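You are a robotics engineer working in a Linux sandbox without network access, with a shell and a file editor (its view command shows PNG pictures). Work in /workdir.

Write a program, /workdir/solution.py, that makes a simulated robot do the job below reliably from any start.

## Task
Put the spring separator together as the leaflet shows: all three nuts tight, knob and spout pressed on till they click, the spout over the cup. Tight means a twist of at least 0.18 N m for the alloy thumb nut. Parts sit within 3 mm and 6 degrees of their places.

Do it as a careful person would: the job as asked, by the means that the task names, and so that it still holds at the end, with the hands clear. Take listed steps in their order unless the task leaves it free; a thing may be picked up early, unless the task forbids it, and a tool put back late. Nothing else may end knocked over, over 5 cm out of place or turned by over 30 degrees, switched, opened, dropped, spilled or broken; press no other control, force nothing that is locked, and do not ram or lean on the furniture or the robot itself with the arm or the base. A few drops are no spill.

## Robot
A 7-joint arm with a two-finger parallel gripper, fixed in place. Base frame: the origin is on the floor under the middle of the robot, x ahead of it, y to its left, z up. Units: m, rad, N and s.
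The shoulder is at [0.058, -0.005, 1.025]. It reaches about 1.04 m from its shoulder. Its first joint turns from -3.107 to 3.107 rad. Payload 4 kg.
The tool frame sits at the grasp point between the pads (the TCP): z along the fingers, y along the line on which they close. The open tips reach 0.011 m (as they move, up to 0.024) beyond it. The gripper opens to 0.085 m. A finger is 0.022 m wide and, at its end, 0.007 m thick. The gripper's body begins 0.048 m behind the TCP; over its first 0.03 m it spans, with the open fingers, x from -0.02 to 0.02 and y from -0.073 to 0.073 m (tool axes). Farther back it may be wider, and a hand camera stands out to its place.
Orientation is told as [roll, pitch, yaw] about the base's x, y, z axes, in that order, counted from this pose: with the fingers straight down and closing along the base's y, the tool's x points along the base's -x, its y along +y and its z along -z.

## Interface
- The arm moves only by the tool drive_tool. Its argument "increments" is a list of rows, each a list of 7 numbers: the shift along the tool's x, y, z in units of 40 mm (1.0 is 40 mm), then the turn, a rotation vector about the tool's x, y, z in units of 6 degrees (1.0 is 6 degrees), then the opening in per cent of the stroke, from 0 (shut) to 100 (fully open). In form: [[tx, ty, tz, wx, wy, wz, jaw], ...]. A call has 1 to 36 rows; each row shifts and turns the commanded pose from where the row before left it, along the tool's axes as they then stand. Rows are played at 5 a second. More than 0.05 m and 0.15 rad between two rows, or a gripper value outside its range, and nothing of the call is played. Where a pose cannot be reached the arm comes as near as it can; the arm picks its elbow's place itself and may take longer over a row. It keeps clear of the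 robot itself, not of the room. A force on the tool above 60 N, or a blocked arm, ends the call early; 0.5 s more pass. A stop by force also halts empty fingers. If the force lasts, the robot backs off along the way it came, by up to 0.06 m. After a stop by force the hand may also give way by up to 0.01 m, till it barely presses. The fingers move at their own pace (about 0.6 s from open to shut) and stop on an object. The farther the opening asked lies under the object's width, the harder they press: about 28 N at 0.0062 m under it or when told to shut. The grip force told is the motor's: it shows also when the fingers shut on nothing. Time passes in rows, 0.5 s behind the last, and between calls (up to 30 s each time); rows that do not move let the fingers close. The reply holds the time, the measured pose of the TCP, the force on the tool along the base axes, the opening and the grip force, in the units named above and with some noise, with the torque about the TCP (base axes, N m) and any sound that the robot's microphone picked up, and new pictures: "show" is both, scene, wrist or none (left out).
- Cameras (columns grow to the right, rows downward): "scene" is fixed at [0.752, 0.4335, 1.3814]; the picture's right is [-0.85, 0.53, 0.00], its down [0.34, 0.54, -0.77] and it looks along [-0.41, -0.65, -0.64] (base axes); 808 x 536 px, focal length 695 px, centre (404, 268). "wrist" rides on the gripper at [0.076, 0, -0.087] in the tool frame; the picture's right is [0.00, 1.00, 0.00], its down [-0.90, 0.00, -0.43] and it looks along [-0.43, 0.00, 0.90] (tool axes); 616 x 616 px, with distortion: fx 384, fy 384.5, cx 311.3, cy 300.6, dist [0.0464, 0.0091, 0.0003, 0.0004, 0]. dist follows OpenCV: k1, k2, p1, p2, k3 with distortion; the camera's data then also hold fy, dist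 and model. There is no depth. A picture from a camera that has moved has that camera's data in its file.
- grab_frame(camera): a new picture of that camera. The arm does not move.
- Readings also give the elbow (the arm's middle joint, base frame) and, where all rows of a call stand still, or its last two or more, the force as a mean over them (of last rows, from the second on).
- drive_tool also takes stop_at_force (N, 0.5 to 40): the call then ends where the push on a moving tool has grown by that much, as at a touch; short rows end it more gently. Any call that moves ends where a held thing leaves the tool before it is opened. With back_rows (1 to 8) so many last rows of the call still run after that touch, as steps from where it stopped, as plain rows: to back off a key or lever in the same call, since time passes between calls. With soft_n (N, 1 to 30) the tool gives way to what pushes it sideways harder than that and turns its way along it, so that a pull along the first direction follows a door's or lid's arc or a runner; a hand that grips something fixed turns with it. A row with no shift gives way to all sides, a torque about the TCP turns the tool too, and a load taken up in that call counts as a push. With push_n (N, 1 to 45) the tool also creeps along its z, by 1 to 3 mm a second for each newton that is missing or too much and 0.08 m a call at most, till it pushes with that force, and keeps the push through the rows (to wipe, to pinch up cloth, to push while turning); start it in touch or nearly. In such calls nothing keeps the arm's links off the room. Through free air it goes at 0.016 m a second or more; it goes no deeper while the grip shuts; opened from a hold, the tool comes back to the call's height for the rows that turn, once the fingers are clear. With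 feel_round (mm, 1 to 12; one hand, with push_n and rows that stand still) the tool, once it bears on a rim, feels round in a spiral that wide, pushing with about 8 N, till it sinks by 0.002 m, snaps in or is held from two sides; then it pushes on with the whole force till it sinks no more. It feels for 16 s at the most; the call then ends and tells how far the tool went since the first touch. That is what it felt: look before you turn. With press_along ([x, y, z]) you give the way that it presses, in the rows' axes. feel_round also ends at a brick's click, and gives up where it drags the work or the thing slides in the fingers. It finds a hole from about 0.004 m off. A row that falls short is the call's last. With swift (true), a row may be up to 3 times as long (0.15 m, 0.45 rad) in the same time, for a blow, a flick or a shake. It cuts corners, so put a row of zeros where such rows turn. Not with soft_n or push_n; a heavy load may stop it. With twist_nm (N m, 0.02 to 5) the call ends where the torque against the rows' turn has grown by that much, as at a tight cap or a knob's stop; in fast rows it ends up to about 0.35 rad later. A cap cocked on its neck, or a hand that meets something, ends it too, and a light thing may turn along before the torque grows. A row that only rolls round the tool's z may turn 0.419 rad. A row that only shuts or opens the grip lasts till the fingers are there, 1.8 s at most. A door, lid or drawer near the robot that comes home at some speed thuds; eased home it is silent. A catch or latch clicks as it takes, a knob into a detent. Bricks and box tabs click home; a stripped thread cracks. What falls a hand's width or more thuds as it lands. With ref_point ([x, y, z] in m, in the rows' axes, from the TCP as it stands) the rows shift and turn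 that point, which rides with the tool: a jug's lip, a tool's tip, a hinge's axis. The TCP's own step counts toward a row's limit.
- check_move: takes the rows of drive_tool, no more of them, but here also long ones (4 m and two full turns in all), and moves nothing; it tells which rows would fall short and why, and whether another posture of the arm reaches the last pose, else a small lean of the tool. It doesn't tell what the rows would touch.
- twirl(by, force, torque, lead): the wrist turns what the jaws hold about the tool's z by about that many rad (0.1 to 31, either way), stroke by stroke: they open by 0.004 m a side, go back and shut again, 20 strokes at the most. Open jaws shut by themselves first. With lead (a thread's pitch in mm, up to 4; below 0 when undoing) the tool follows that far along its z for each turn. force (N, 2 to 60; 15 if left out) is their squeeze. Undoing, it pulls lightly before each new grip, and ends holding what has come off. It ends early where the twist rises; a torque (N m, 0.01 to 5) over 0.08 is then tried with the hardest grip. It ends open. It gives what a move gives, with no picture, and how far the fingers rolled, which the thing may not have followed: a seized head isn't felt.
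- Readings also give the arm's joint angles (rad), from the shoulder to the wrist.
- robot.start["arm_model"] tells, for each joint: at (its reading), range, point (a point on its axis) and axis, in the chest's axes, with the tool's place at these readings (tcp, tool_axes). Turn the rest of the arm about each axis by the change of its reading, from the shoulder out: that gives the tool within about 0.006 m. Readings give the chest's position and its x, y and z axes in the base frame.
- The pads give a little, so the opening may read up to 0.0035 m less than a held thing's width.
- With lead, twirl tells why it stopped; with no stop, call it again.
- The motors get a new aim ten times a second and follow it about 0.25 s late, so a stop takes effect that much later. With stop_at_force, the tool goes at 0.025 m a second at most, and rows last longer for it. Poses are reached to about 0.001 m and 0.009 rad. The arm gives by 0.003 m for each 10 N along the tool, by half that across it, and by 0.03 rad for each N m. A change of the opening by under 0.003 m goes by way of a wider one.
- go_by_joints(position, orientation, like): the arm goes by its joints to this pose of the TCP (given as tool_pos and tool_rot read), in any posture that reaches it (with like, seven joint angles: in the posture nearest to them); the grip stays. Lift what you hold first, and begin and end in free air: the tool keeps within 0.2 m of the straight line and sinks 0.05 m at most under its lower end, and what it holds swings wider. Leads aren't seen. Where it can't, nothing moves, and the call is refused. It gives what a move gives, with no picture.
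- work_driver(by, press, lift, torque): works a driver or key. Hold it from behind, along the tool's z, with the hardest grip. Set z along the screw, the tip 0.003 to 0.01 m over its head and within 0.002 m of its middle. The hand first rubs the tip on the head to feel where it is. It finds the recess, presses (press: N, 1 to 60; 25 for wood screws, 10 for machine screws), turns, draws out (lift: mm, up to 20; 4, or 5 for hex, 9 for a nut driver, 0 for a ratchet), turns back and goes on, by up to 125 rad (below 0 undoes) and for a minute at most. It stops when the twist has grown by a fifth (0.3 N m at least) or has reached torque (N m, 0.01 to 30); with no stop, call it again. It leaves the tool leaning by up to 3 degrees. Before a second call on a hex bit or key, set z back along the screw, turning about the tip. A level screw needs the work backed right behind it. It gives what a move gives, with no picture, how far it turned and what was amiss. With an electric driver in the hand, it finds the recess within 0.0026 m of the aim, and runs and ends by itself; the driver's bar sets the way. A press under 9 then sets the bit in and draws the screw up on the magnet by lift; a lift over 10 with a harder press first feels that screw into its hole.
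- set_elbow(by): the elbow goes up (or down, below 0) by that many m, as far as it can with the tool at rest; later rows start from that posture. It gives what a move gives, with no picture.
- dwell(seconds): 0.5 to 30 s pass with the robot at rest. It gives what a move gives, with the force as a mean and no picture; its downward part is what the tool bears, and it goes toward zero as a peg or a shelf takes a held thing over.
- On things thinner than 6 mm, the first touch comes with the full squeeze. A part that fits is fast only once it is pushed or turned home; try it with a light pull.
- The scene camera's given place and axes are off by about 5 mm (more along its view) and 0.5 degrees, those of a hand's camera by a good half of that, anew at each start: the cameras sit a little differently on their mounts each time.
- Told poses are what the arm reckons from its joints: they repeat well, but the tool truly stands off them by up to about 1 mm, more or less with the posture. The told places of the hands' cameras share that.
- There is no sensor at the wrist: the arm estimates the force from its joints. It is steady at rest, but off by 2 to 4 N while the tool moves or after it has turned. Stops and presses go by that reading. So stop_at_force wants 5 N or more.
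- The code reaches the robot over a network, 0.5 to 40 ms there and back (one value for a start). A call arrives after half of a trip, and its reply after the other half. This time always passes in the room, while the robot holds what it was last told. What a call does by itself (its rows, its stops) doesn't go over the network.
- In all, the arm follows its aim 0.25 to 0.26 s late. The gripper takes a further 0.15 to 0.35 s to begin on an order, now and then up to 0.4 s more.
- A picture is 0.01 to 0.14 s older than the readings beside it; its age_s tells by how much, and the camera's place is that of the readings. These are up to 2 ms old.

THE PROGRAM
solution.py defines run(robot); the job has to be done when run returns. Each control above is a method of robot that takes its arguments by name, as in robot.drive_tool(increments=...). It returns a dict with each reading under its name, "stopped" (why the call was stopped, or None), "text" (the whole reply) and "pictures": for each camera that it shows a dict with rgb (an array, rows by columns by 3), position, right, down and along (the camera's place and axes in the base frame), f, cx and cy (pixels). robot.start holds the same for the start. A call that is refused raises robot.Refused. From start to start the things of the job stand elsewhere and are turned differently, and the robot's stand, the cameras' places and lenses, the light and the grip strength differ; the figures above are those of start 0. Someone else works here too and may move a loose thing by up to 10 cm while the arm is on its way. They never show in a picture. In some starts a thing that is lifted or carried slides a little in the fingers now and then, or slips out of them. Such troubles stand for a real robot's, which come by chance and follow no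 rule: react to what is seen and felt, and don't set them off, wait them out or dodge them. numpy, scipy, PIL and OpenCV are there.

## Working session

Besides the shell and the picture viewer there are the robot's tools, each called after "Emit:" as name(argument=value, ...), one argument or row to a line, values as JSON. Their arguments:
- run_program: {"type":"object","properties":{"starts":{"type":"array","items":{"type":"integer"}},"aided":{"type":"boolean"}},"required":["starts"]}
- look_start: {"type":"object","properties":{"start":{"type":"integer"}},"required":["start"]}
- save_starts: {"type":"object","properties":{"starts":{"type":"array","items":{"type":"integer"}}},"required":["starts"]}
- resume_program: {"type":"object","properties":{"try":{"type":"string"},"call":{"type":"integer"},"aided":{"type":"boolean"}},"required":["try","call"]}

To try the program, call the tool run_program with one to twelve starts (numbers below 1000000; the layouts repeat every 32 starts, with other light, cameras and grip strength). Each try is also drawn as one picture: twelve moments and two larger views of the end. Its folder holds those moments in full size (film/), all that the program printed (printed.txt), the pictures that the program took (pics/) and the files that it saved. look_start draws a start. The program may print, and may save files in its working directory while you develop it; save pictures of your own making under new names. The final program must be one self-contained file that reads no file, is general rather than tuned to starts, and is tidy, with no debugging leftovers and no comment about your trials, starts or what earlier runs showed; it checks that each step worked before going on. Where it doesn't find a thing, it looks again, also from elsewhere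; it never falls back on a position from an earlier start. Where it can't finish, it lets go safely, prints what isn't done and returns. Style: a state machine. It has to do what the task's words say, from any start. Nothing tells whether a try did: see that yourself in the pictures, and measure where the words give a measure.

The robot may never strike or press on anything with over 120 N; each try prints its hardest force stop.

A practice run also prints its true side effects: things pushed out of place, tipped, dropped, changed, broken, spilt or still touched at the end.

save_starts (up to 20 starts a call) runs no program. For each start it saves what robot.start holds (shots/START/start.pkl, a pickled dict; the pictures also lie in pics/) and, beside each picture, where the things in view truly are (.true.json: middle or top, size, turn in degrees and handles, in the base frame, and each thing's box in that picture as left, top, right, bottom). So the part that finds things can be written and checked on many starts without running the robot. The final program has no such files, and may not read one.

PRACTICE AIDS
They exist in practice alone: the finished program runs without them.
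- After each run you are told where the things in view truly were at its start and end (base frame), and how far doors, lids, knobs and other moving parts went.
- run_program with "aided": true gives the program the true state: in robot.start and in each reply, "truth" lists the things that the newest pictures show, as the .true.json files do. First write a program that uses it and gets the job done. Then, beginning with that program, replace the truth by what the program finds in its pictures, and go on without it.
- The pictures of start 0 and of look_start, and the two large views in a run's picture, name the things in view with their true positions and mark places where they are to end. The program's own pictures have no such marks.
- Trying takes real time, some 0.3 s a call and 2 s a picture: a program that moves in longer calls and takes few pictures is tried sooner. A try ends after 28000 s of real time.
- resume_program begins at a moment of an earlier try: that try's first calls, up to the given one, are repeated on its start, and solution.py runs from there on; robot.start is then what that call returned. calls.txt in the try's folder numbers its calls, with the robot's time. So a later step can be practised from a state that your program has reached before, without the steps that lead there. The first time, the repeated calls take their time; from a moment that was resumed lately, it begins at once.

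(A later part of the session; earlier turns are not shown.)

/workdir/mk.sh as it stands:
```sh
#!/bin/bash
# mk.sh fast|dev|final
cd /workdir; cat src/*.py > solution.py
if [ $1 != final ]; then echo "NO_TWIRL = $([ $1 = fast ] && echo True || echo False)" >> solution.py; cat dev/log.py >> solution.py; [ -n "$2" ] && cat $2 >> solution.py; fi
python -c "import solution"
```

```bash
cd /workdir && cat src/30_vision.py src/40_arm.py
```

```text
# ---------------------------------------------------------------------------- vision

def sample(image, pixels):
    """The image's values at these pixels, zero outside it."""
    spots = np.clip(pixels, -9, 9999).astype(np.float32).reshape(len(pixels), -1, 2)
    return cv2.remap(image, spots, None, cv2.INTER_LINEAR).reshape(pixels.shape[:-1] + image.shape[2:])


class View:
    """One picture with its camera.

    clear: 1 where nothing known stands in the way.
    colours: as in Thing.colour. tones: coolness and lightness, which are 0 and 1 on the table.
    """

    def __init__(self, picture, camera, table_tint=None):
        self.camera = camera
        self.lens = np.array([[picture["f"], 0, picture["cx"]],
                              [0, picture.get("fy", picture["f"]), picture["cy"]], [0, 0, 1.0]])
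        self.distortion = np.array(picture.get("dist", np.zeros(5)), float)
        self.rgb = np.asarray(picture["rgb"], np.float32)
        self.clear = np.zeros(self.rgb.shape[:2], np.float32)
        self.clear[3:-3, 3:-3] = 1
        red, green, blue = np.moveaxis(np.log(cv2.blur(self.rgb, (3, 3)) + 8), 2, 0)
        colours = np.dstack([red - green, blue - green, green])
        some = colours[::4, ::4].reshape(-1, 3)
        if table_tint is not None:
            apart = norm(some[:, :2] - table_tint, axis=1)
            some = some[apart <= max(0.06, np.percentile(apart, 3))]
        self.table = np.median(some, axis=0)
        self.colours = colours - self.table
        even = (self.rgb + 8) / np.exp(self.table[2] + np.insert(self.table[:2], 1, 0))
        self.tones = np.dstack([even[..., 2] - even[..., 0], even.mean(axis=2)])

    @property
    def eye(self):
        return self.camera[:3, 3]

    def project(self, points):
        local = (np.asarray(points) - self.eye) @ self.camera[:3, :3]
        depth = np.maximum(local[..., 2], 0.01)
        x, y = np.clip(local[..., 0] / depth, -4, 4), np.clip(local[..., 1] / depth, -4, 4)
        k1, k2, p1, p2, k3 = self.distortion
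        r2 = x * x + y * y
        gain = 1 + r2 * (k1 + r2 * (k2 + r2 * k3))
        bent = np.stack([x * gain + 2 * p1 * x * y + p2 * (r2 + 2 * x * x),
                         y * gain + 2 * p2 * x * y + p1 * (r2 + 2 * y * y)], axis=-1)
        return bent * np.diag(self.lens)[:2] + self.lens[:2, 2]

    def on_level(self, pixel, z):
        """Where the ray of a pixel meets the level z."""
        x, y = cv2.undistortPoints(np.array([[pixel]], float), self.lens, self.distortion)[0, 0]
        ray = self.camera[:3, :3] @ (x, y, 1.0)
        return self.eye + ray * (z - self.eye[2]) / min(ray[2], -0.05)

    def without(self, blocks, pose):
        """The view with what these convex blocks cover left out."""
        view = copy(self)
        view.clear = self.clear.copy()
        for block in blocks:
            hull = cv2.convexHull(self.project(apply(pose, block)).round().astype(np.int32))
            cv2.fillConvexPoly(view.clear, hull, 0)
            cv2.polylines(view.clear, [hull], True, 0, 5)
        return view

    def shows(self, colour):
        low, high = np.array(colour, float).T
        return cv2.inRange(self.colours, low, high) * self.clear / 255

    def outline(self, thing, pose):
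        return thing.outline(apply(inv(pose), self.eye))

    def trace(self, outline, pose):
        """The pixels of an outline, and there the directions along it and to its right."""
        pixels = self.project(apply(pose, outline[:, :3]))
        along = unit(self.project(apply(pose, outline[:, :3] + 1e-4 * outline[:, 3:6])) - pixels)
        return pixels, along, np.c_[-along[:, 1], along[:, 0]]


class Match:
    """For each point of a thing's outline, the sharpest edge of its tone within reach (pixels)."""

    def __init__(self, view, thing, pose, reach, any_tone=False):
        outline = view.outline(thing, pose)
        pixels, along, across = view.trace(outline, pose)
        shifts = np.arange(-reach - 1, reach + 1.01, 0.25)
        spots = (pixels[:, None, None] + shifts[:, None, None] * across[:, None, None]
                 + np.arange(-1.5, 2)[:, None] * along[:, None, None])
        profile = sample(view.tones, spots).mean(axis=2)
        fall = profile[:, :-8] - profile[:, 8:]
        fall = norm(fall * (1, 0.5), axis=2) if any_tone else np.sum(fall * outline[:, None, 6:], axis=2)
        peak = fall.argmax(axis=1)
        inner = np.clip(peak, 1, fall.shape[1] - 2)
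        before, top, after = (fall[np.arange(len(peak)), inner + k] for k in (-1, 0, 1))
        fraction = 0.5 * (before - after) / np.minimum(before - 2 * top + after, -1e-6)
        shift = shifts[inner + 4] + 0.25 * np.clip(fraction, -1, 1)
        visible = sample(view.clear, pixels) > 0.99
        found = visible & (peak == inner) & (top > 0.025)
        self.view, self.visible = view, visible.sum()
        self.points, self.across = outline[found, :3], across[found]
        self.pixels = (pixels + shift[:, None] * across)[found]

    def misfit(self, pose):
        return np.sum((self.view.project(apply(pose, self.points)) - self.pixels) * self.across, axis=1)


def share(matches, pose):
    """The share of the visible outline that lies on its edges."""
    return (sum(np.sum(np.abs(match.misfit(pose)) < 1.2) for match in matches)
            / max(sum(match.visible for match in matches), 30))


def solve(residuals, spreads):
    """The change that makes the residuals small; each number is expected within its spread."""
    return least_squares(lambda change: np.r_[residuals(change), 0.3 * change / spreads],
                         np.zeros(len(spreads)), x_scale=MM, loss="soft_l1", f_scale=0.3, max_nfev=25).x


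STANDING = np.array([0.01, 0.01, 0, 0, 0, 0.1])
IN_FINGERS = np.array([0.002, 0.0005, 0.002, 0.003, 0.05, 0.003])


def fit(view, thing, pose, freedom=STANDING, axes=None, reaches=(3, 2), any_tone=False):
    """Fits a thing to its edges. Gives its pose and the share of its outline that agrees.

    freedom: how far it may shift along, and turn about, its own axes or those of the pose `axes`.
    """
    def moved(change):
        full = np.zeros(6)
        full[freedom > 0] = change
        pivot = pose if axes is None else axes
        return pivot @ frame(full[:3], full[3:]) @ inv(pivot) @ pose

    if axes is None and not thing.period:
        freedom = freedom * (1, 1, 1, 1, 1, 0)
    for reach in reaches:
        match = Match(view, thing, pose, reach, any_tone)
        pose = moved(solve(lambda change: match.misfit(moved(change)), freedom[freedom > 0]))
    return pose, share([match], pose)


def snap(view, thing, poses, spread):
    """Of these poses, each shifted by up to `spread` on its level, the one best on its edges."""
    middle = thing.points(poses[0]).mean(axis=0)
    reach = int(spread * view.lens[0, 0] / norm(middle - view.eye)) + 1
    steps = np.linspace(-reach, reach, min(2 * reach + 1, 25))
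    shifts = corners(steps, steps, [0])[:, :2]
    tones, best = cv2.blur(view.tones, (2, 2)), []
    for pose in poses:
        outline = view.outline(thing, pose)
        pixels, _, across = view.trace(outline, pose)
        spots = pixels + shifts[:, None] + 0.5
        fall = sample(tones, spots - 1.3 * across) - sample(tones, spots + 1.3 * across)
        fall = np.tanh(np.sum(fall * outline[:, 6:], axis=2) / 0.1)
        scores = np.mean(fall * sample(view.clear, spots), axis=1)
        best.append((scores.max(), pose, shifts[scores.argmax()]))
    _, pose, shift = max(best, key=lambda entry: entry[0])
    return frame(view.on_level(view.project(middle) + shift, middle[2]) - middle) @ pose


def patches(views, thing, middle, span, yaws, count):
    """Poses within `span` of the middle where the thing's colour lies amid the table's."""
    step, half_side = 0.003, span + norm(thing.around[:, :2], axis=1).max()
    ticks = np.arange(-half_side, half_side, step)
    grid = np.dstack([*np.meshgrid(middle[0] + ticks, middle[1] + ticks),
                      np.full((len(ticks),) * 2, TABLE + thing.skin[0, 2])])
    layers = sum(sample(np.dstack([view.shows(thing.colour), view.shows(TABLE_COLOUR), view.clear]),
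                        view.project(grid)) for view in views)
    own, table = (layers[..., k] / np.maximum(layers[..., 2], 1) for k in (0, 1))

    def mean_on(layer, curve, yaw):
        cells = np.round(apply(flat(yaw=yaw), curve[:, :3])[:, :2] / step).astype(int)
        half = np.abs(cells).max()
        kernel = np.zeros((2 * half + 1,) * 2, np.float32)
        np.add.at(kernel, (cells[:, 1] + half, cells[:, 0] + half), 1 / len(cells))
        return cv2.filter2D(layer, -1, kernel, borderType=cv2.BORDER_CONSTANT)

    scores = np.array([mean_on(own, thing.skin, yaw) ** 2 * mean_on(1 + table - own, thing.around, yaw)
                       for yaw in yaws])
    best = scores.max(axis=0) * (norm(grid[..., :2] - middle[:2], axis=2) < span)
    poses = []
    while len(poses) < count and best.max() > 0.35:
        row, col = np.unravel_index(best.argmax(), best.shape)
        poses.append(flat(*grid[row, col, :2], TABLE, yaws[scores[:, row, col].argmax()]))
        cv2.circle(best, (int(col), int(row)), 7, 0, -1)
    return poses


def find(view, thing, middle, span):
    """Where the thing may stand on the table: (pose, share of its outline seen), the best first."""
    sightings = []
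    for patch in patches([view], thing, middle, span, thing.yaws(np.pi / 18), 6):
        pivot = apply(patch, thing.skin[:, :3].mean(axis=0))
        turns = [yaw for yaw in thing.yaws(np.pi / 60) if thing.period < 2 or abs(wrap(yaw, np.pi)) < 0.17]
        rough = snap(view, thing, [turned(patch, yaw * UP, pivot) for yaw in turns], 0.012)
        pose, quality = fit(view, thing, rough)
        in_view = sample(view.clear, view.project(thing.points(pose))).mean()
        sightings.append((pose, quality * min(1, in_view / 0.7)))
    return sorted(sightings, key=lambda sighting: -sighting[1])


def blue_spots(view):
    """Where the large blue patches of a view lie over the table, the largest first."""
    mask = (view.colours[..., 1] - view.colours[..., 0] > 0.34) * view.clear
    mask = cv2.morphologyEx(mask.astype(np.uint8), cv2.MORPH_CLOSE, np.ones((7, 7), np.uint8))
    _, _, stats, middles = cv2.connectedComponentsWithStats(mask)
    areas = stats[:, cv2.CC_STAT_AREA]
    spots = [view.on_level(middles[label], TABLE + 0.04)
             for label in 1 + np.argsort(-areas[1:]) if areas[label] > 1000]
    return [spot for spot in spots if 0.25 < norm(spot[:2]) < 1.0]


def calibrate(views, tools, base, mount):
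    """Fits the base's pose and the wrist camera's mount to views taken from these tool poses."""
    def place_cameras(change):
        for view, tool in zip(views, tools):
            view.camera = tool @ mount @ frame(change[:3], change[3:])

    def residuals(change):
        place_cameras(change[3:])
        moved = base @ flat(change[0], change[1], 0, change[2])
        return np.concatenate([match.misfit(moved) for match in matches])

    for reach in (12, 8, 5, 3, 2):
        matches = [Match(view, BASE, base, reach) for view in views]
        best = solve(residuals, np.full(9, 0.01))
        base, mount = base @ flat(best[0], best[1], 0, best[2]), mount @ frame(best[3:6], best[6:])
        place_cameras(np.zeros(6))
    return base, mount, share(matches, base)


# ---------------------------------------------------------------------------- the arm

class Trouble(Exception):
    """A step did not go as it should."""


class Arm:
    """Moves the tool by poses. `pose` is the measured one, `aim` the commanded one."""

    def __init__(self, robot):
        self.robot = robot
        self.mount, self.table_tint = CAMERA_MOUNT, None
        self.clicked = False
        self.read(robot.start)
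        self.aim, self.jaw = self.pose, min(self.width, STROKE)

    def read(self, reply):
        turn = Rotation.from_euler("xyz", reply["tool_rot"]).as_rotvec()
        self.pose = frame(reply["tool_pos"], turn) @ hand_pose((0, 0, 0), np.pi)
        self.width = reply["gripper_width"]
        self.clicked |= "click" in reply["text"]
        return reply["stopped"]

    def look(self):
        picture = self.robot.grab_frame(camera="wrist")["pictures"]["wrist"]
        view = View(picture, self.pose @ self.mount, self.table_tint)
        return view.without(finger_blocks(self.width) + HAND_BLOCKS[:1], self.pose)

    def look_from_outside(self):
        picture = self.robot.grab_frame(camera="scene")["pictures"]["scene"]
        camera = frame(picture["position"])
        camera[:3, :3] = np.column_stack([picture[axis] for axis in ("right", "down", "along")])
        return View(picture, camera)

    def follow(self, poses, **options):
        """Drives through the poses, one row each. Gives the reason of a stop, or None."""
        for first in range(0, len(poses), 36):
            rows = []
            for pose in poses[first:first + 36]:
                step, self.aim = inv(self.aim) @ pose, pose
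                rows.append(np.r_[step[:3, 3] / 0.04, np.degrees(turn_of(step)) / 6,
                                  100 * min(self.jaw / STROKE, 1)].tolist())
            stop = self.read(self.robot.drive_tool(increments=rows, **options))
            if stop:
                self.aim = self.pose
                return stop
        return None

    @staticmethod
    def path(start, goal, stride):
        """Poses on the line to the goal. The wrist turns the way that its joint allows, and
        the hand leans where the arm would not reach otherwise."""
        (lean0, twist0), (lean1, twist1) = lean_and_twist(start), lean_and_twist(goal)
        shift = goal[:3, 3] - start[:3, 3]
        sweep = abs(wrap(bearing(goal[:3, 3]) - bearing(start[:3, 3])))
        turn = abs(twist1 - twist0) + norm(lean1 - lean0) + sweep
        count = int(np.ceil(max(norm(shift) / stride, turn / 0.13, 1) - 1e-6))
        while True:
            poses = [start]
            for part in np.arange(1, count + 1) / count:
                place = start[:3, 3] + part * shift
                upright = hand_pose(place, bearing(place) + twist0 + part * (twist1 - twist0))
                poses.append(leaned_into_reach(turned(upright, lean0 + part * (lean1 - lean0)), 0.004))
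            turns = [norm(turn_of(inv(a) @ b)) for a, b in zip(poses, poses[1:])]
            if max(turns) < 0.145 or count > 100:
                return poses[1:]
            count += 2

    def move(self, *goals, stride=0.035):
        """Goes through free air by way of the goals."""
        for goal in goals:
            for _ in range(4):
                poses = self.path(self.aim, goal, stride)
                stop = self.follow(poses + poses[-1:])
                if not stop and not self.is_at(poses[-1]):
                    self.follow([self.aim] * 3)
                if self.is_at(poses[-1]):
                    break
                self.aim = self.pose
                if stop and "force" in stop:
                    raise Trouble("the hand met something on its way")
            else:
                raise Trouble("the arm did not reach its goal")

    def is_at(self, pose):
        miss = inv(pose) @ self.pose
        return norm(miss[:3, 3]) < 0.003 and norm(turn_of(miss)) < 0.02

    def settle(self, goal, point=(0, 0, 0), tolerance=0.0003):
        """Trims the aim by the measured pose till a point of the tool is where the goal has it."""
        for _ in range(7):
            miss, twist = apply(self.pose, point) - apply(goal, point), turn_of(self.pose @ inv(goal))
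            if norm(miss[:2]) < tolerance and abs(miss[2]) < 0.0008 and norm(twist) < 0.006:
                return
            self.aim = frame(0.7 * miss) @ turned(goal, 0.7 * twist, apply(goal, point))
            self.follow([goal])

    def lower(self, depth, stride=0.002):
        """Goes straight down by this much, or till it touches. Tells whether it touched."""
        start, count = self.aim, max(int(np.ceil(depth / stride)), 1)
        stop = self.follow([raised(start, -depth * row / count) for row in range(1, count + 1)],
                           stop_at_force=6)
        if stop and "measured" not in stop:
            self.aim = raised(start, self.pose[2, 3] - start[2, 3])
        return bool(stop)

    def push(self, force, rows=6, **options):
        """Presses straight down with this force."""
        start = self.aim
        down = (start[:3, :3].T @ -UP).tolist()
        if not self.follow([start] * rows, push_n=force, press_along=down, **options):
            self.aim = raised(start, self.pose[2, 3] - start[2, 3])

    def grip(self, opening):
        self.jaw = opening
        self.follow([self.aim] * 2)

    def twirl(self, angle, torque, pitch):
        stop = self.read(self.robot.twirl(by=angle, force=15, torque=torque, lead=pitch))
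        self.aim, self.jaw = self.pose, self.width
        return stop

    def jump(self, goal):
        """Goes by the joints to the goal, with the elbow straight up over the arm's line."""
        place, (_, twist) = goal[:3, 3], lean_and_twist(goal)
        turn = Rotation.from_matrix((goal @ inv(hand_pose((0, 0, 0), np.pi)))[:3, :3])
        like = [float(bearing(place)), 0.5, 0.0, 1.3, 0.0, 1.3, float(twist)]
        self.read(self.robot.go_by_joints(position=place.tolist(), like=like,
                                          orientation=turn.as_euler("xyz").tolist()))
        self.aim = goal if self.is_at(goal) else self.pose
```

```bash
cd /workdir && cat src/50_job.py dev/log.py
```

```text
# ---------------------------------------------------------------------------- the job

class State(Enum):
    FIND_BASE = auto()
    SURVEY = auto()
    LOCATE = auto()
    GRASP = auto()
    SET_DOWN = auto()
    CARRY = auto()
    INSERT = auto()
    SCREW = auto()
    PRESS = auto()
    RELEASE = auto()
    INSPECT = auto()
    RECOVER = auto()
    WITHDRAW = auto()
    DONE = auto()


@dataclass(eq=False)
class Step:
    """One part of the leaflet. Its lengths are in mm.

    seat: the part's place on the base.
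    clear, snug, rest: the heights over the seat at which the part is free of the assembly,
    at which its close fit begins, and under which it must lie before it is fastened.
    pinch, width, headings: where the finger tips take it, how wide it is there, and from where.
    """
    label: str
    thing: Thing
    seat: tuple
    clear: float
    snug: float
    rest: float
    pinch: tuple
    width: float
    then: State = State.RELEASE
    headings: tuple = (0.0,)

    @property
    def opening(self):
        return (self.width + 11) * MM

    @property
    def most_lean(self):
        return 0 if self.then is State.SCREW else 0.7 if self.thing in IN_HOLDER else 0.4

    def seat_on(self, base):
        return base @ frame(np.array(self.seat) * MM)


BOTH_WAYS = (0.0, np.pi)
STEPS = [
    Step("collar on the spindle", COLLAR, (0, 0, 62), 41, 30, 2, (0, 0, 1.8), 24),
    Step("rotor on the spindle", ROTOR, (0, 0, 72), 31, 20, 2, (0, 0, 11.3), 23),
    Step("nut on the spindle", NUT, (0, 0, 92), 11, 11, 8, (0, 0, 3), 26, State.SCREW),
    Step("drum in its ring", DRUM, (0, 0, 62), 45, 7, 2, (0, 39.8, 45), 4, headings=BOTH_WAYS),
    Step("cover on the posts", COVER, (0, 0, 127), 19, 19, 2, (16, 0, 8.5), 32,
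         headings=tuple(np.arange(24) * np.pi / 12)),
    Step("nut on the left post", NUT, (0, 60, 133), 13, 13, 9.5, (0, 0, 3), 26, State.SCREW),
    Step("nut on the right post", NUT, (0, -60, 133), 13, 13, 9.5, (0, 0, 3), 26, State.SCREW),
    Step("cup in its ring", CUP, (-95, 0, 12), 8, 8, 2, (0, 0, 48), 52),
    Step("knob on its peg", KNOB, (-100, -53, 12), 12, 12, 5, (0, 0, 5), 22, State.PRESS),
    Step("spout in the cover", SPOUT, (-23, 0, 115), 12, 12, 5, (-6, 0, 33), 18, State.PRESS, BOTH_WAYS),
    Step("funnel in the cover", FUNNEL, (16, 0, 133), 12, 12, 2, (0, 0, 44), 56)]

IN_HOLDER = (SPOUT, FUNNEL)
SAFE_LEVEL = TABLE + 0.2
NUT_TORQUE, NUT_PITCH = 0.26, 1.0
TURN_STEP = np.pi / 12
SURE = 0.7
PATIENCE = 7


def best_of(options):
    """Of pairs (merit, choice), the one with the highest merit; (None, None) if none has any."""
    return max((option for option in options if option[0] is not None),
               key=lambda option: option[0], default=(None, None))


def symmetries(thing):
    return np.arange(0, 2 * np.pi - 1e-6, thing.period or TURN_STEP)


def at_least(pose, level):
    return raised(pose, max(0.0, level - pose[2, 3]))


class Job:
    """Each state is a method of the same name that gives the next state."""

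    def __init__(self, robot):
        self.robot, self.arm = robot, Arm(robot)
        self.todo, self.mounted = list(STEPS), []
        self.base = self.leaflet = self.holder = None
        self.overview, self.loose = [], []
        self.part = self.grasp_pose = self.held = self.seat = None
        self.direct = True
        self.setbacks = 0

    def run(self):
        state = State.FIND_BASE
        while state is not State.DONE:
            try:
                state = getattr(self, state.name.lower())()
            except (Trouble, self.robot.Refused) as trouble:
                print(f"{state.name.lower()}: {trouble}")
                self.setbacks += 1
                state = State.DONE if state is State.WITHDRAW else State.RECOVER
        print("Not done: " + ", ".join(step.label for step in self.todo) if self.todo
              else "The separator is put together.")

    @property
    def step(self):
        return self.todo[0]

    # ------------------------------------------------------------------------ what is where

    def assembly(self):
        """The base and what is mounted on it, as convex blocks in the room."""
        things = [(BASE, self.base)] + [(step.thing, step.seat_on(self.base)) for step in self.mounted]
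        return [apply(pose, block) for thing, pose in things for block in thing.body]

    def obstacles(self):
        points = self.assembly() + [ROBOT_COLUMN]
        points += [thing.points(pose) for thing, pose in self.loose if pose is not self.part]
        if self.leaflet is not None:
            points.append(LEAFLET.points(self.leaflet))
        if self.holder is not None:
            points.append(apply(self.holder, HOLDER_BODY))
        return np.vstack(points)

    def places_of(self, kind):
        return [pose for thing, pose in self.loose if thing is kind]

    def is_plausible(self, thing, pose):
        if gap(pose, self.base) > 0.65:
            return False
        if self.leaflet is not None:
            x, y, _ = apply(inv(self.leaflet), pose[:3, 3])
            if x > 0 and abs(y) < 0.21 + x / 2:
                return False
        if thing is SPOUT:
            return any(gap(pose @ flat(0.075), funnel) < 0.02 for funnel in self.places_of(FUNNEL))
        return not (thing is KNOB and any(gap(pose, spout @ flat(x)) < 0.028
                                          for spout in self.places_of(SPOUT) for x in (0, -0.036, -0.072)))

    def take_stock(self, views, span):
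        """Notes the loose parts that these views show, and gives them as (thing, pose)."""
        views = [view.without(self.assembly(), frame()) for view in views]
        seen = []
        for kind in dict.fromkeys(step.thing for step in reversed(self.todo)):
            wanted = sum(step.thing is kind for step in self.todo)
            sightings = [sighting for view in views
                         for sighting in find(view, kind, view.on_level(view.lens[:2, 2], TABLE), span)]
            fresh = [pose for pose, quality in sorted(sightings, key=lambda sighting: -sighting[1])
                     if quality > SURE and self.is_plausible(kind, pose)]
            poses = []
            for pose in fresh + self.places_of(kind):
                if len(poses) < wanted and all(gap(pose, other) > 0.02 for other in poses):
                    poses.append(pose)
            self.loose = [entry for entry in self.loose if entry[0] is not kind]
            self.loose += [(kind, pose) for pose in poses]
            seen += [(kind, pose) for pose in poses if any(pose is new for new in fresh)]
            if kind is SPOUT and fresh:
                self.holder = fresh[0]
        return seen

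    def look_for_base(self, view, near, span):
        sightings = find(view, BASE, near, span)
        return sightings[0][0] if sightings and sightings[0][1] > 0.5 else None

    # ------------------------------------------------------------------------ planning

    def best_grasp(self, heading, tilt, obstacles, least=0.002, slides=(0.0,)):
        """Of the alike grasps with this heading and tilt, the best one with its merit."""
        step, options = self.step, []
        for yaw in symmetries(step.thing):
            for slide in slides:
                tips = self.part @ flat(yaw=yaw) @ hand_pose(np.array(step.pinch) * MM, heading)
                tool = tips @ frame((slide, 0, 0), tilt) @ flat(z=-tip_depth(step.width * MM))
                tool = raised(tool, 0.011 * abs(np.sin(tilt[1])))
                options.append((merit(tool, step.opening, obstacles, least), tool))
        return best_of(options)

    def best_turn(self, place, held, obstacles, least=0.002):
        """Of the alike ways for the held part to stand at a place, the best one with its merit."""
        poses = [place @ flat(yaw=yaw) for yaw in symmetries(self.step.thing)]
        return best_of((merit(pose @ inv(held), self.step.opening, obstacles, least), pose) for pose in poses)

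    def plan_grasp(self):
        """A grasp, and whether it serves to mount the part or only to fetch it to a better spot."""
        step, obstacles = self.step, self.obstacles()
        axes = np.eye(3)[:2] if step.thing is SPOUT else np.eye(3)[1:2]
        tilts = [np.zeros(3)] + [way * lean * axis for lean in np.arange(0.06, 0.9, 0.06)
                                 for axis in axes for way in (1, -1)]
        ways = sorted(((0.025 * norm(tilt) + 0.008 * abs(np.sin(heading)), heading, tilt)
                       for tilt in tilts for heading in step.headings), key=lambda way: way[0])
        best, choice = -np.inf, None
        for cost, heading, tilt in ways:
            if norm(tilt) <= step.most_lean and 2 * AMPLE - cost > best:
                here, tool = self.best_grasp(heading, tilt, obstacles)
                if tool is not None:
                    there, _ = self.best_turn(step.seat_on(self.base), inv(tool) @ self.part, obstacles)
                    if there is not None and here + there - cost > best:
                        best, choice = here + there - cost, tool
        if choice is not None:
            return choice, True
        for cost, heading, tilt in ways:
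            if step.thing not in IN_HOLDER and AMPLE - cost / 2 > best:
                here, tool = self.best_grasp(heading, tilt, obstacles)
                if tool is None:
                    here, tool = self.best_grasp(heading, tilt, obstacles, -0.002, (0, 0.003, -0.003, 0.006, -0.006))
                if tool is not None and here - cost / 2 > best:
                    best, choice = here - cost / 2, tool
        if choice is None:
            raise Trouble(f"the hand cannot get at the {step.thing.name}")
        return choice, False

    def is_bare(self, views, spot, radius):
        """Whether a view shows nothing but table round a spot."""
        disc = np.vstack([ring(part * radius / MM, 0)[:, :3] for part in (0.3, 0.65, 1)]) + spot
        return any(sample(view.shows(TABLE_COLOUR), view.project(disc)).mean() > 0.95 for view in views)

    def free_places(self):
        """Poses on the open table at which the held part can be put down, the nearest first."""
        thing, obstacles = self.step.thing, self.obstacles()
        radius = norm(thing.points(frame())[:, :2], axis=1).max()
        spots = apply(self.base, corners(np.arange(-0.3, 0.15, 0.02), np.arange(-0.44, 0.4, 0.02), [0]))
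        room = np.array([norm(obstacles[:, :2] - spot[:2], axis=1).min() for spot in spots]) - radius
        worth = 8 * np.minimum(room, 0.06) - norm(spots[:, :2] - self.arm.pose[:2, 3], axis=1)
        for index in np.argsort(-worth):
            spot = spots[index]
            if (room[index] > 0.02 and 0.33 < norm(spot[:2] - SHOULDER[:2]) < 0.68
                    and self.is_bare(self.overview, spot, radius + 0.025)):
                poses = [flat(*spot, yaw_of(self.base) + yaw) for yaw in np.arange(-12, 12) * TURN_STEP]
                if thing is COVER:
                    poses = poses[4:21]
                _, pose = best_of((merit(pose @ inv(self.held), self.step.opening, obstacles), pose)
                                  for pose in poses)
                if pose is not None:
                    yield pose, radius

    # ------------------------------------------------------------------------ moves

    def travel_level(self):
        hang = 0.025 if self.held is None else self.step.thing.points(self.held)[:, 2].max()
        return SAFE_LEVEL + hang

    def rise(self):
        self.arm.move(raised(self.arm.aim, 0.03), stride=0.008)

    def travel(self, goal):
        level = self.travel_level()
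        stops = [at_least(pose, level) for pose in (self.arm.aim, goal) if pose[2, 3] < level]
        self.arm.move(*stops, goal)

    def holds_part(self):
        return self.arm.jaw == 0 and abs(self.arm.width / MM - self.step.width) < min(4, self.step.width / 2)

    def check_hold(self):
        if not self.holds_part():
            raise Trouble(f"the {self.step.thing.name} is not in the fingers")

    def follow_part(self, view):
        """Measures where the part sits in the fingers now."""
        thing, tool = self.step.thing, self.arm.pose
        pose, quality = fit(view, thing, tool @ self.held, IN_FINGERS, tool, (6, 3, 2), any_tone=True)
        return inv(tool) @ pose, quality

    # ------------------------------------------------------------------------ the states

    def find_base(self):
        """Finds the base from outside, else by looking round, and then from above."""
        arm = self.arm
        arm.jaw = STROKE
        around = [np.array([0.58 * np.cos(a), 0.58 * np.sin(a), TABLE]) for a in (0, 0.7, -0.7, 1.4, -1.4)]
        spots = blue_spots(arm.look_from_outside())[:2] + around
        for spot in spots:
            spot = np.array([spot[0], spot[1], TABLE])
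            arm.jump(watching(spot, bearing(spot)))
            arm.grip(STROKE)
            view = arm.look()
            self.base = self.look_for_base(view, spot, 0.35)
            if self.base is not None:
                beside = view.project(apply(self.base, BASE.around[:, :3]))
                colours = sample(view.colours, beside)[sample(view.clear, beside) > 0.99]
                arm.table_tint = (view.table + np.median(colours, axis=0))[:2]
                return State.SURVEY
        raise Trouble("the base is not to be seen")

    def survey(self):
        """Looks over the table round the base, measures the base closely, and notes all parts."""
        arm, views, tools = self.arm, [], []
        arm.jaw = STROKE
        sway = 0.04 * np.array([np.sin(2 * self.setbacks), np.sin(3 * self.setbacks), 0])
        poses = [watching(apply(self.base, (x, y, 0) + sway), yaw_of(self.base), lean=lean)
                 for x, y, lean in ((-0.13, 0.16, 0.3), (0.13, 0.16, 0.45),
                                    (0.13, -0.22, 0.45), (-0.13, -0.24, 0.3))]
        over = apply(self.base, (-0.02, 0, 0.23 if self.mounted else 0.185))
        poses += [hand_pose(over, bearing(over) + twist) @ flat(-0.02, side)
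                  for twist, side in ((-2.3, 0.05), (-0.8, -0.05), (0.8, 0.05), (2.3, -0.05))]
        for pose in poses:
            self.travel(pose) if len(views) in (0, 4) else arm.move(pose)
            views.append(arm.look())
            tools.append(arm.pose)
        hiding = self.assembly()[len(BASE.body):]
        plain = [view.without(hiding, frame()) for view in views]
        base, mount, quality = calibrate(plain, tools, self.base, arm.mount)
        if quality < 0.5:
            self.base = None
            raise Trouble("the base is not where it was")
        if not self.mounted or gap(base, self.base) > 0.001:
            self.base, arm.mount = base, mount
        for view, tool in zip(views, tools):
            view.camera = tool @ arm.mount
        self.overview = views[:4]
        leaflets = patches(self.overview, LEAFLET, apply(self.base, (0.22, 0, 0)), 0.2,
                           yaw_of(self.base) + np.arange(-0.6, 0.6, 0.02), 1)
        self.leaflet = leaflets[0] if leaflets else None
        self.loose = []
        self.take_stock(self.overview, 0.4)
        return State.LOCATE

    def locate(self):
        """Brings the hand over the next part, till a close view shows it where the plan has it."""
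        thing, arm = self.step.thing, self.arm
        places = self.places_of(thing)
        if not places:
            raise Trouble(f"the {thing.name} is not to be seen")
        self.part = min(places, key=lambda pose: gap(pose, self.base))
        self.grasp_pose, self.direct = self.plan_grasp()
        for _ in range(4):
            hover = raised(self.grasp_pose, 0.08)
            arm.jaw = max(self.step.opening, 0.06)
            self.travel(hover)
            places = [pose for kind, pose in self.take_stock([arm.look()], 0.16) if kind is thing]
            if not places:
                self.loose = []
                raise Trouble(f"the {thing.name} is not where it was")
            self.part = min(places, key=lambda pose: gap(pose, self.part))
            self.grasp_pose, self.direct = self.plan_grasp()
            change = inv(hover) @ raised(self.grasp_pose, 0.08)
            if norm(change[:3, 3]) < 0.015 and norm(turn_of(change)) < 0.4:
                return State.GRASP
        raise Trouble(f"the {thing.name} does not stay in one place")

    def grasp(self):
        """Lowers the open fingers round the part, looks that it is still there, and takes it."""
        step, arm = self.step, self.arm
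        arm.jaw = step.opening
        arm.move(raised(self.grasp_pose, 0.07), raised(self.grasp_pose, 0.04), stride=0.015)
        arm.settle(raised(self.grasp_pose, 0.04), tolerance=0.001)
        if arm.lower(0.04, stride=0.005) and arm.pose[2, 3] > self.grasp_pose[2, 3] + 0.002:
            raise Trouble(f"the fingers met something over the {step.thing.name}")
        arm.settle(self.grasp_pose, tolerance=0.0006)
        pose, quality = fit(arm.look(), step.thing, self.part, reaches=(8, 4, 2))
        if quality < 0.5 or gap(pose, self.part) > 0.003:
            raise Trouble(f"the {step.thing.name} is not between the fingers")
        arm.grip(0)
        self.check_hold()
        self.loose = [entry for entry in self.loose if entry[1] is not self.part]
        sideways = arm.pose[:3, 1] @ (arm.pose[:3, 3] - self.grasp_pose[:3, 3])
        self.held = flat(y=sideways) @ inv(arm.pose) @ self.part
        view = arm.look()
        fit(view, step.thing, arm.pose @ self.held, reaches=(6, 3, 2))
        self.follow_part(view)
        self.rise()
        self.check_hold()
        return State.CARRY if self.direct else State.SET_DOWN

    def set_down(self):
        """Puts the held part where it can be taken anew: in its holder, or on the open table."""
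        thing, arm = self.step.thing, self.arm
        place = self.part if thing in IN_HOLDER else next(self.free_places(), (None, 0))[0]
        if place is None:
            raise Trouble(f"there is no room to put the {thing.name} down")
        self.travel(raised(place @ inv(self.held), 0.03))
        arm.lower(0.032)
        arm.grip(self.step.opening)
        self.held = None
        self.loose.append((thing, place))
        self.rise()
        self.setbacks += 1
        return State.LOCATE if self.setbacks <= PATIENCE else State.WITHDRAW

    def carry(self):
        """Brings the part over its seat, and looks how it sits in the fingers and where the seat is."""
        step, arm = self.step, self.arm
        _, self.seat = self.best_turn(step.seat_on(self.base), self.held, self.obstacles(), -0.002)
        if self.seat is None:
            raise Trouble(f"the hand has no room to mount the {step.thing.name}")
        self.travel(raised(self.seat @ inv(self.held), (step.clear + 12) * MM))
        self.check_hold()
        view = arm.look()
        self.follow_part(view)
        view = view.without(step.thing.body, arm.pose @ self.held)
        fit(view.without(self.assembly()[len(BASE.body):], frame()), BASE, self.base, reaches=(6, 3, 2))
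        if len(self.mounted) > 4:
            fit(view, COVER, STEPS[4].seat_on(self.base), reaches=(6, 3, 2), any_tone=True)
        return State.INSERT

    def height_over_seat(self):
        return ((self.arm.pose @ self.held)[2, 3] - self.seat[2, 3]) / MM

    def insert(self):
        """Lowers the part onto its seat; where it lands on a rim, it feels for the way in."""
        step, arm = self.step, self.arm
        arm.clicked = False
        seated = self.seat @ inv(self.held)
        arm.move(raised(seated, (step.clear + 4) * MM), stride=0.005)
        if not arm.lower((step.clear - step.snug + 2) * MM, stride=0.004):
            arm.settle(raised(seated, (step.snug + 2) * MM), self.held[:3, 3])
            arm.lower((step.snug + 4) * MM)
        for spiral in (2, 3, 4):
            if self.height_over_seat() < step.rest:
                break
            arm.push(8, feel_round=spiral)
            arm.move(raised(arm.aim, 0.002))
            arm.lower((self.height_over_seat() + 2) * MM)
        if self.height_over_seat() > step.rest:
            raise Trouble(f"the {step.thing.name} does not go onto its seat")
        return step.then

    def screw(self):
        """Turns the nut down till the wrist feels the torque."""
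        for _ in range(5):
            stop = self.arm.twirl(20, NUT_TORQUE, NUT_PITCH)
            if stop:
                break
        return State.RELEASE

    def press(self):
        """Presses the part on, harder each time, till it clicks."""
        for force in (12, 20, 30, 40):
            if self.arm.clicked:
                break
            self.arm.push(force, rows=10)
        return State.RELEASE

    def release(self):
        arm = self.arm
        arm.grip(min(self.step.opening, arm.width + 0.01) if arm.jaw == 0 else arm.jaw)
        self.held = None
        self.rise()
        return State.INSPECT

    def inspect(self):
        """Looks whether the part has stayed on its seat."""
        step, arm = self.step, self.arm
        arm.move(raised(arm.aim, 0.04))
        fit(arm.look(), step.thing, self.seat, np.array([0.0003, 0.0003, 0.01, 0, 0, 0.1]), reaches=(6, 3, 2), any_tone=True)
        print(f"done: {step.label}")
        self.mounted.append(self.todo.pop(0))
        self.setbacks = 0
        return State.LOCATE if self.todo else State.WITHDRAW

    def recover(self):
        """Frees the hand and starts the step anew, or gives up after too many setbacks."""
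        arm = self.arm
        if self.setbacks > PATIENCE:
            return State.WITHDRAW
        if self.base is None:
            return State.FIND_BASE
        if self.held is not None and self.holds_part():
            self.rise()
            return State.SET_DOWN
        self.held = None
        arm.grip(max(arm.jaw, self.step.opening))
        self.rise()
        wanted = sum(step.thing is self.step.thing for step in self.todo)
        return State.LOCATE if len(self.places_of(self.step.thing)) == wanted else State.SURVEY

    def withdraw(self):
        arm = self.arm
        arm.move(at_least(arm.aim, SAFE_LEVEL + 0.12))
        return State.DONE


def run(robot):
    Job(robot).run()


# ---- development only
import pickle as _pk, time as _tm, sys as _sys, builtins as _bi
np.set_printoptions(precision=2, suppress=True, linewidth=200)
_LOG = []; _N = [0]; _F = [None]; _TAG = ['']
def _w(*a):
    if _F[0] is None: _F[0] = open('trace.txt', 'w')
    _bi.print(*a, file=_F[0], flush=True)
def print(*a):
    _w('PRINT', *a)
    if not str(a[0]).startswith('done'): _bi.print(*a)
_SKIP=('time_s','tool_pos','tool_rot','force','moment','gripper_width','finger_force','joint angles','elbow','chest position','chest axes','text','pictures','truth','stopped',"joints allow a turn about the tool's z of",'mean force','taken')
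class _Robot:
    def __init__(s, r):
        s.r = r; s.start = r.start; s.Refused = r.Refused; s.t0 = _tm.time(); s.truth = r.start.get('truth')
    def __getattr__(s, name):
        def call(**k):
            _N[0] += 1
            if _N[0] > 1100 or _tm.time() - s.t0 > (1100 if NO_TWIRL else 2700): raise SystemError('watchdog')
            opts = {a: (len(b) if a == 'increments' else b) for a, b in k.items() if a not in ('like', 'position', 'orientation', 'press_along')}
            try: l = getattr(s.r, name)(**k)
            except s.r.Refused as e:
                _w(_N[0], name, opts, 'REFUSED', e); _N[0] -= 1; raise
            s.truth = l.get('truth'); s.last = l
            if 'tool_pos' in l:
                _w(_N[0], name[:5], *[f'{a[:4]}={b}' for a, b in opts.items()], 't', l['time_s'], l['tool_pos'], l['tool_rot'], 'F', l['force'], 'w', l['gripper_width'], round(l['finger_force']), 'q', [round(q, 1) for q in l['joint angles'][2::2]], (l['stopped'] or '')[:170],
                      {a: b for a, b in l.items() if a not in _SKIP and not a.startswith('stopped')} or '')
            return l
        return call
_look = Arm.look
def _look2(self):
    v = _look(self); pic = {k: b for k, b in self.robot.last['pictures']['wrist'].items() if k != 'rgb'}; j = _JOB[0]
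    _LOG.append(dict(n=_N[0], pic=pic, tool=self.pose, width=self.width, mount=self.mount, tint=self.table_tint, truth=self.robot.truth, tag=_TAG[0], held=j.held, base=j.base, part=j.part, seat=j.seat, step=len(j.mounted)))
    _pk.dump(_LOG, open('views.pkl', 'wb'))
    near = []
    for t in self.robot.truth or []:
        if j.todo and j.step.thing.name == t['name'].split()[-1] and norm(np.array(t['centre'][:2]) - self.pose[:2, 3]) < 0.055:
            near.append(f"{t['centre']} yaw {t['yaw']} tilt {t['tilt']} z {t['foot_top_z']} in tool {(apply(inv(self.pose), t['centre']) * 1000).round(1)}")
    _w(_N[0], 'LOOK', len(_LOG) - 1, 'real', round(_tm.time() - self.robot.t0), *near); return v
Arm.look = _look2
_fit = fit
def fit(view, thing, pose, *a, **k):
    p, q = _fit(view, thing, pose, *a, **k); who = _sys._getframe(1).f_code.co_name
    if who != 'find':
        R = _JOB[0].arm.pose[:3, :3]; _w('   FIT', who, thing.name, 'q %.2f' % q, 'd(tool)', (p[:3, 3] - pose[:3, 3]) @ R * 1000, 'deg', np.degrees(turn_of(p @ inv(pose)) @ R))
    return p, q
_JOB = [None]
def _wrap(name):
    f = getattr(Job, name)
    def g(self):
        _TAG[0] = name; _w('==', name, self.todo[0].label if self.todo else '', 'call', _N[0]); r = f(self)
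        if name in ('insert', 'screw', 'press') and self.held is not None: _w('   OVER SEAT %.1f' % self.height_over_seat(), self.arm.clicked)
        if name == 'survey': _w('   BASE', self.base[:2, 3] * 1000, 'deg %.2f' % np.degrees(yaw_of(self.base)), 'leaflet', self.leaflet is not None and (apply(self.leaflet, (0.095, 0, 0))[:2] * 1000, round(np.degrees(yaw_of(self.leaflet)) - 90)), [(t.name, (p[:2, 3] * 1000).round().tolist()) for t, p in self.loose])
        return r
    setattr(Job, name, g)
if NO_TWIRL: Job.screw = lambda self: State.RELEASE
for _s in State:
    if _s is not State.DONE: _wrap(_s.name.lower())
def run(robot):
    _JOB[0] = Job(_Robot(robot)); _JOB[0].run()
```

```bash
cd /workdir && rm -f ALL && ./mk.sh fast && ls runs
```

```text
002_start1
004_start1
005_start1
006_start1
007_start1
008_start1
009_start2
009_start3
010_start0
010_start10
010_start15
010_start16
010_start18
010_start23
010_start5
010_start8
011_start1
011_start16
011_start3
```

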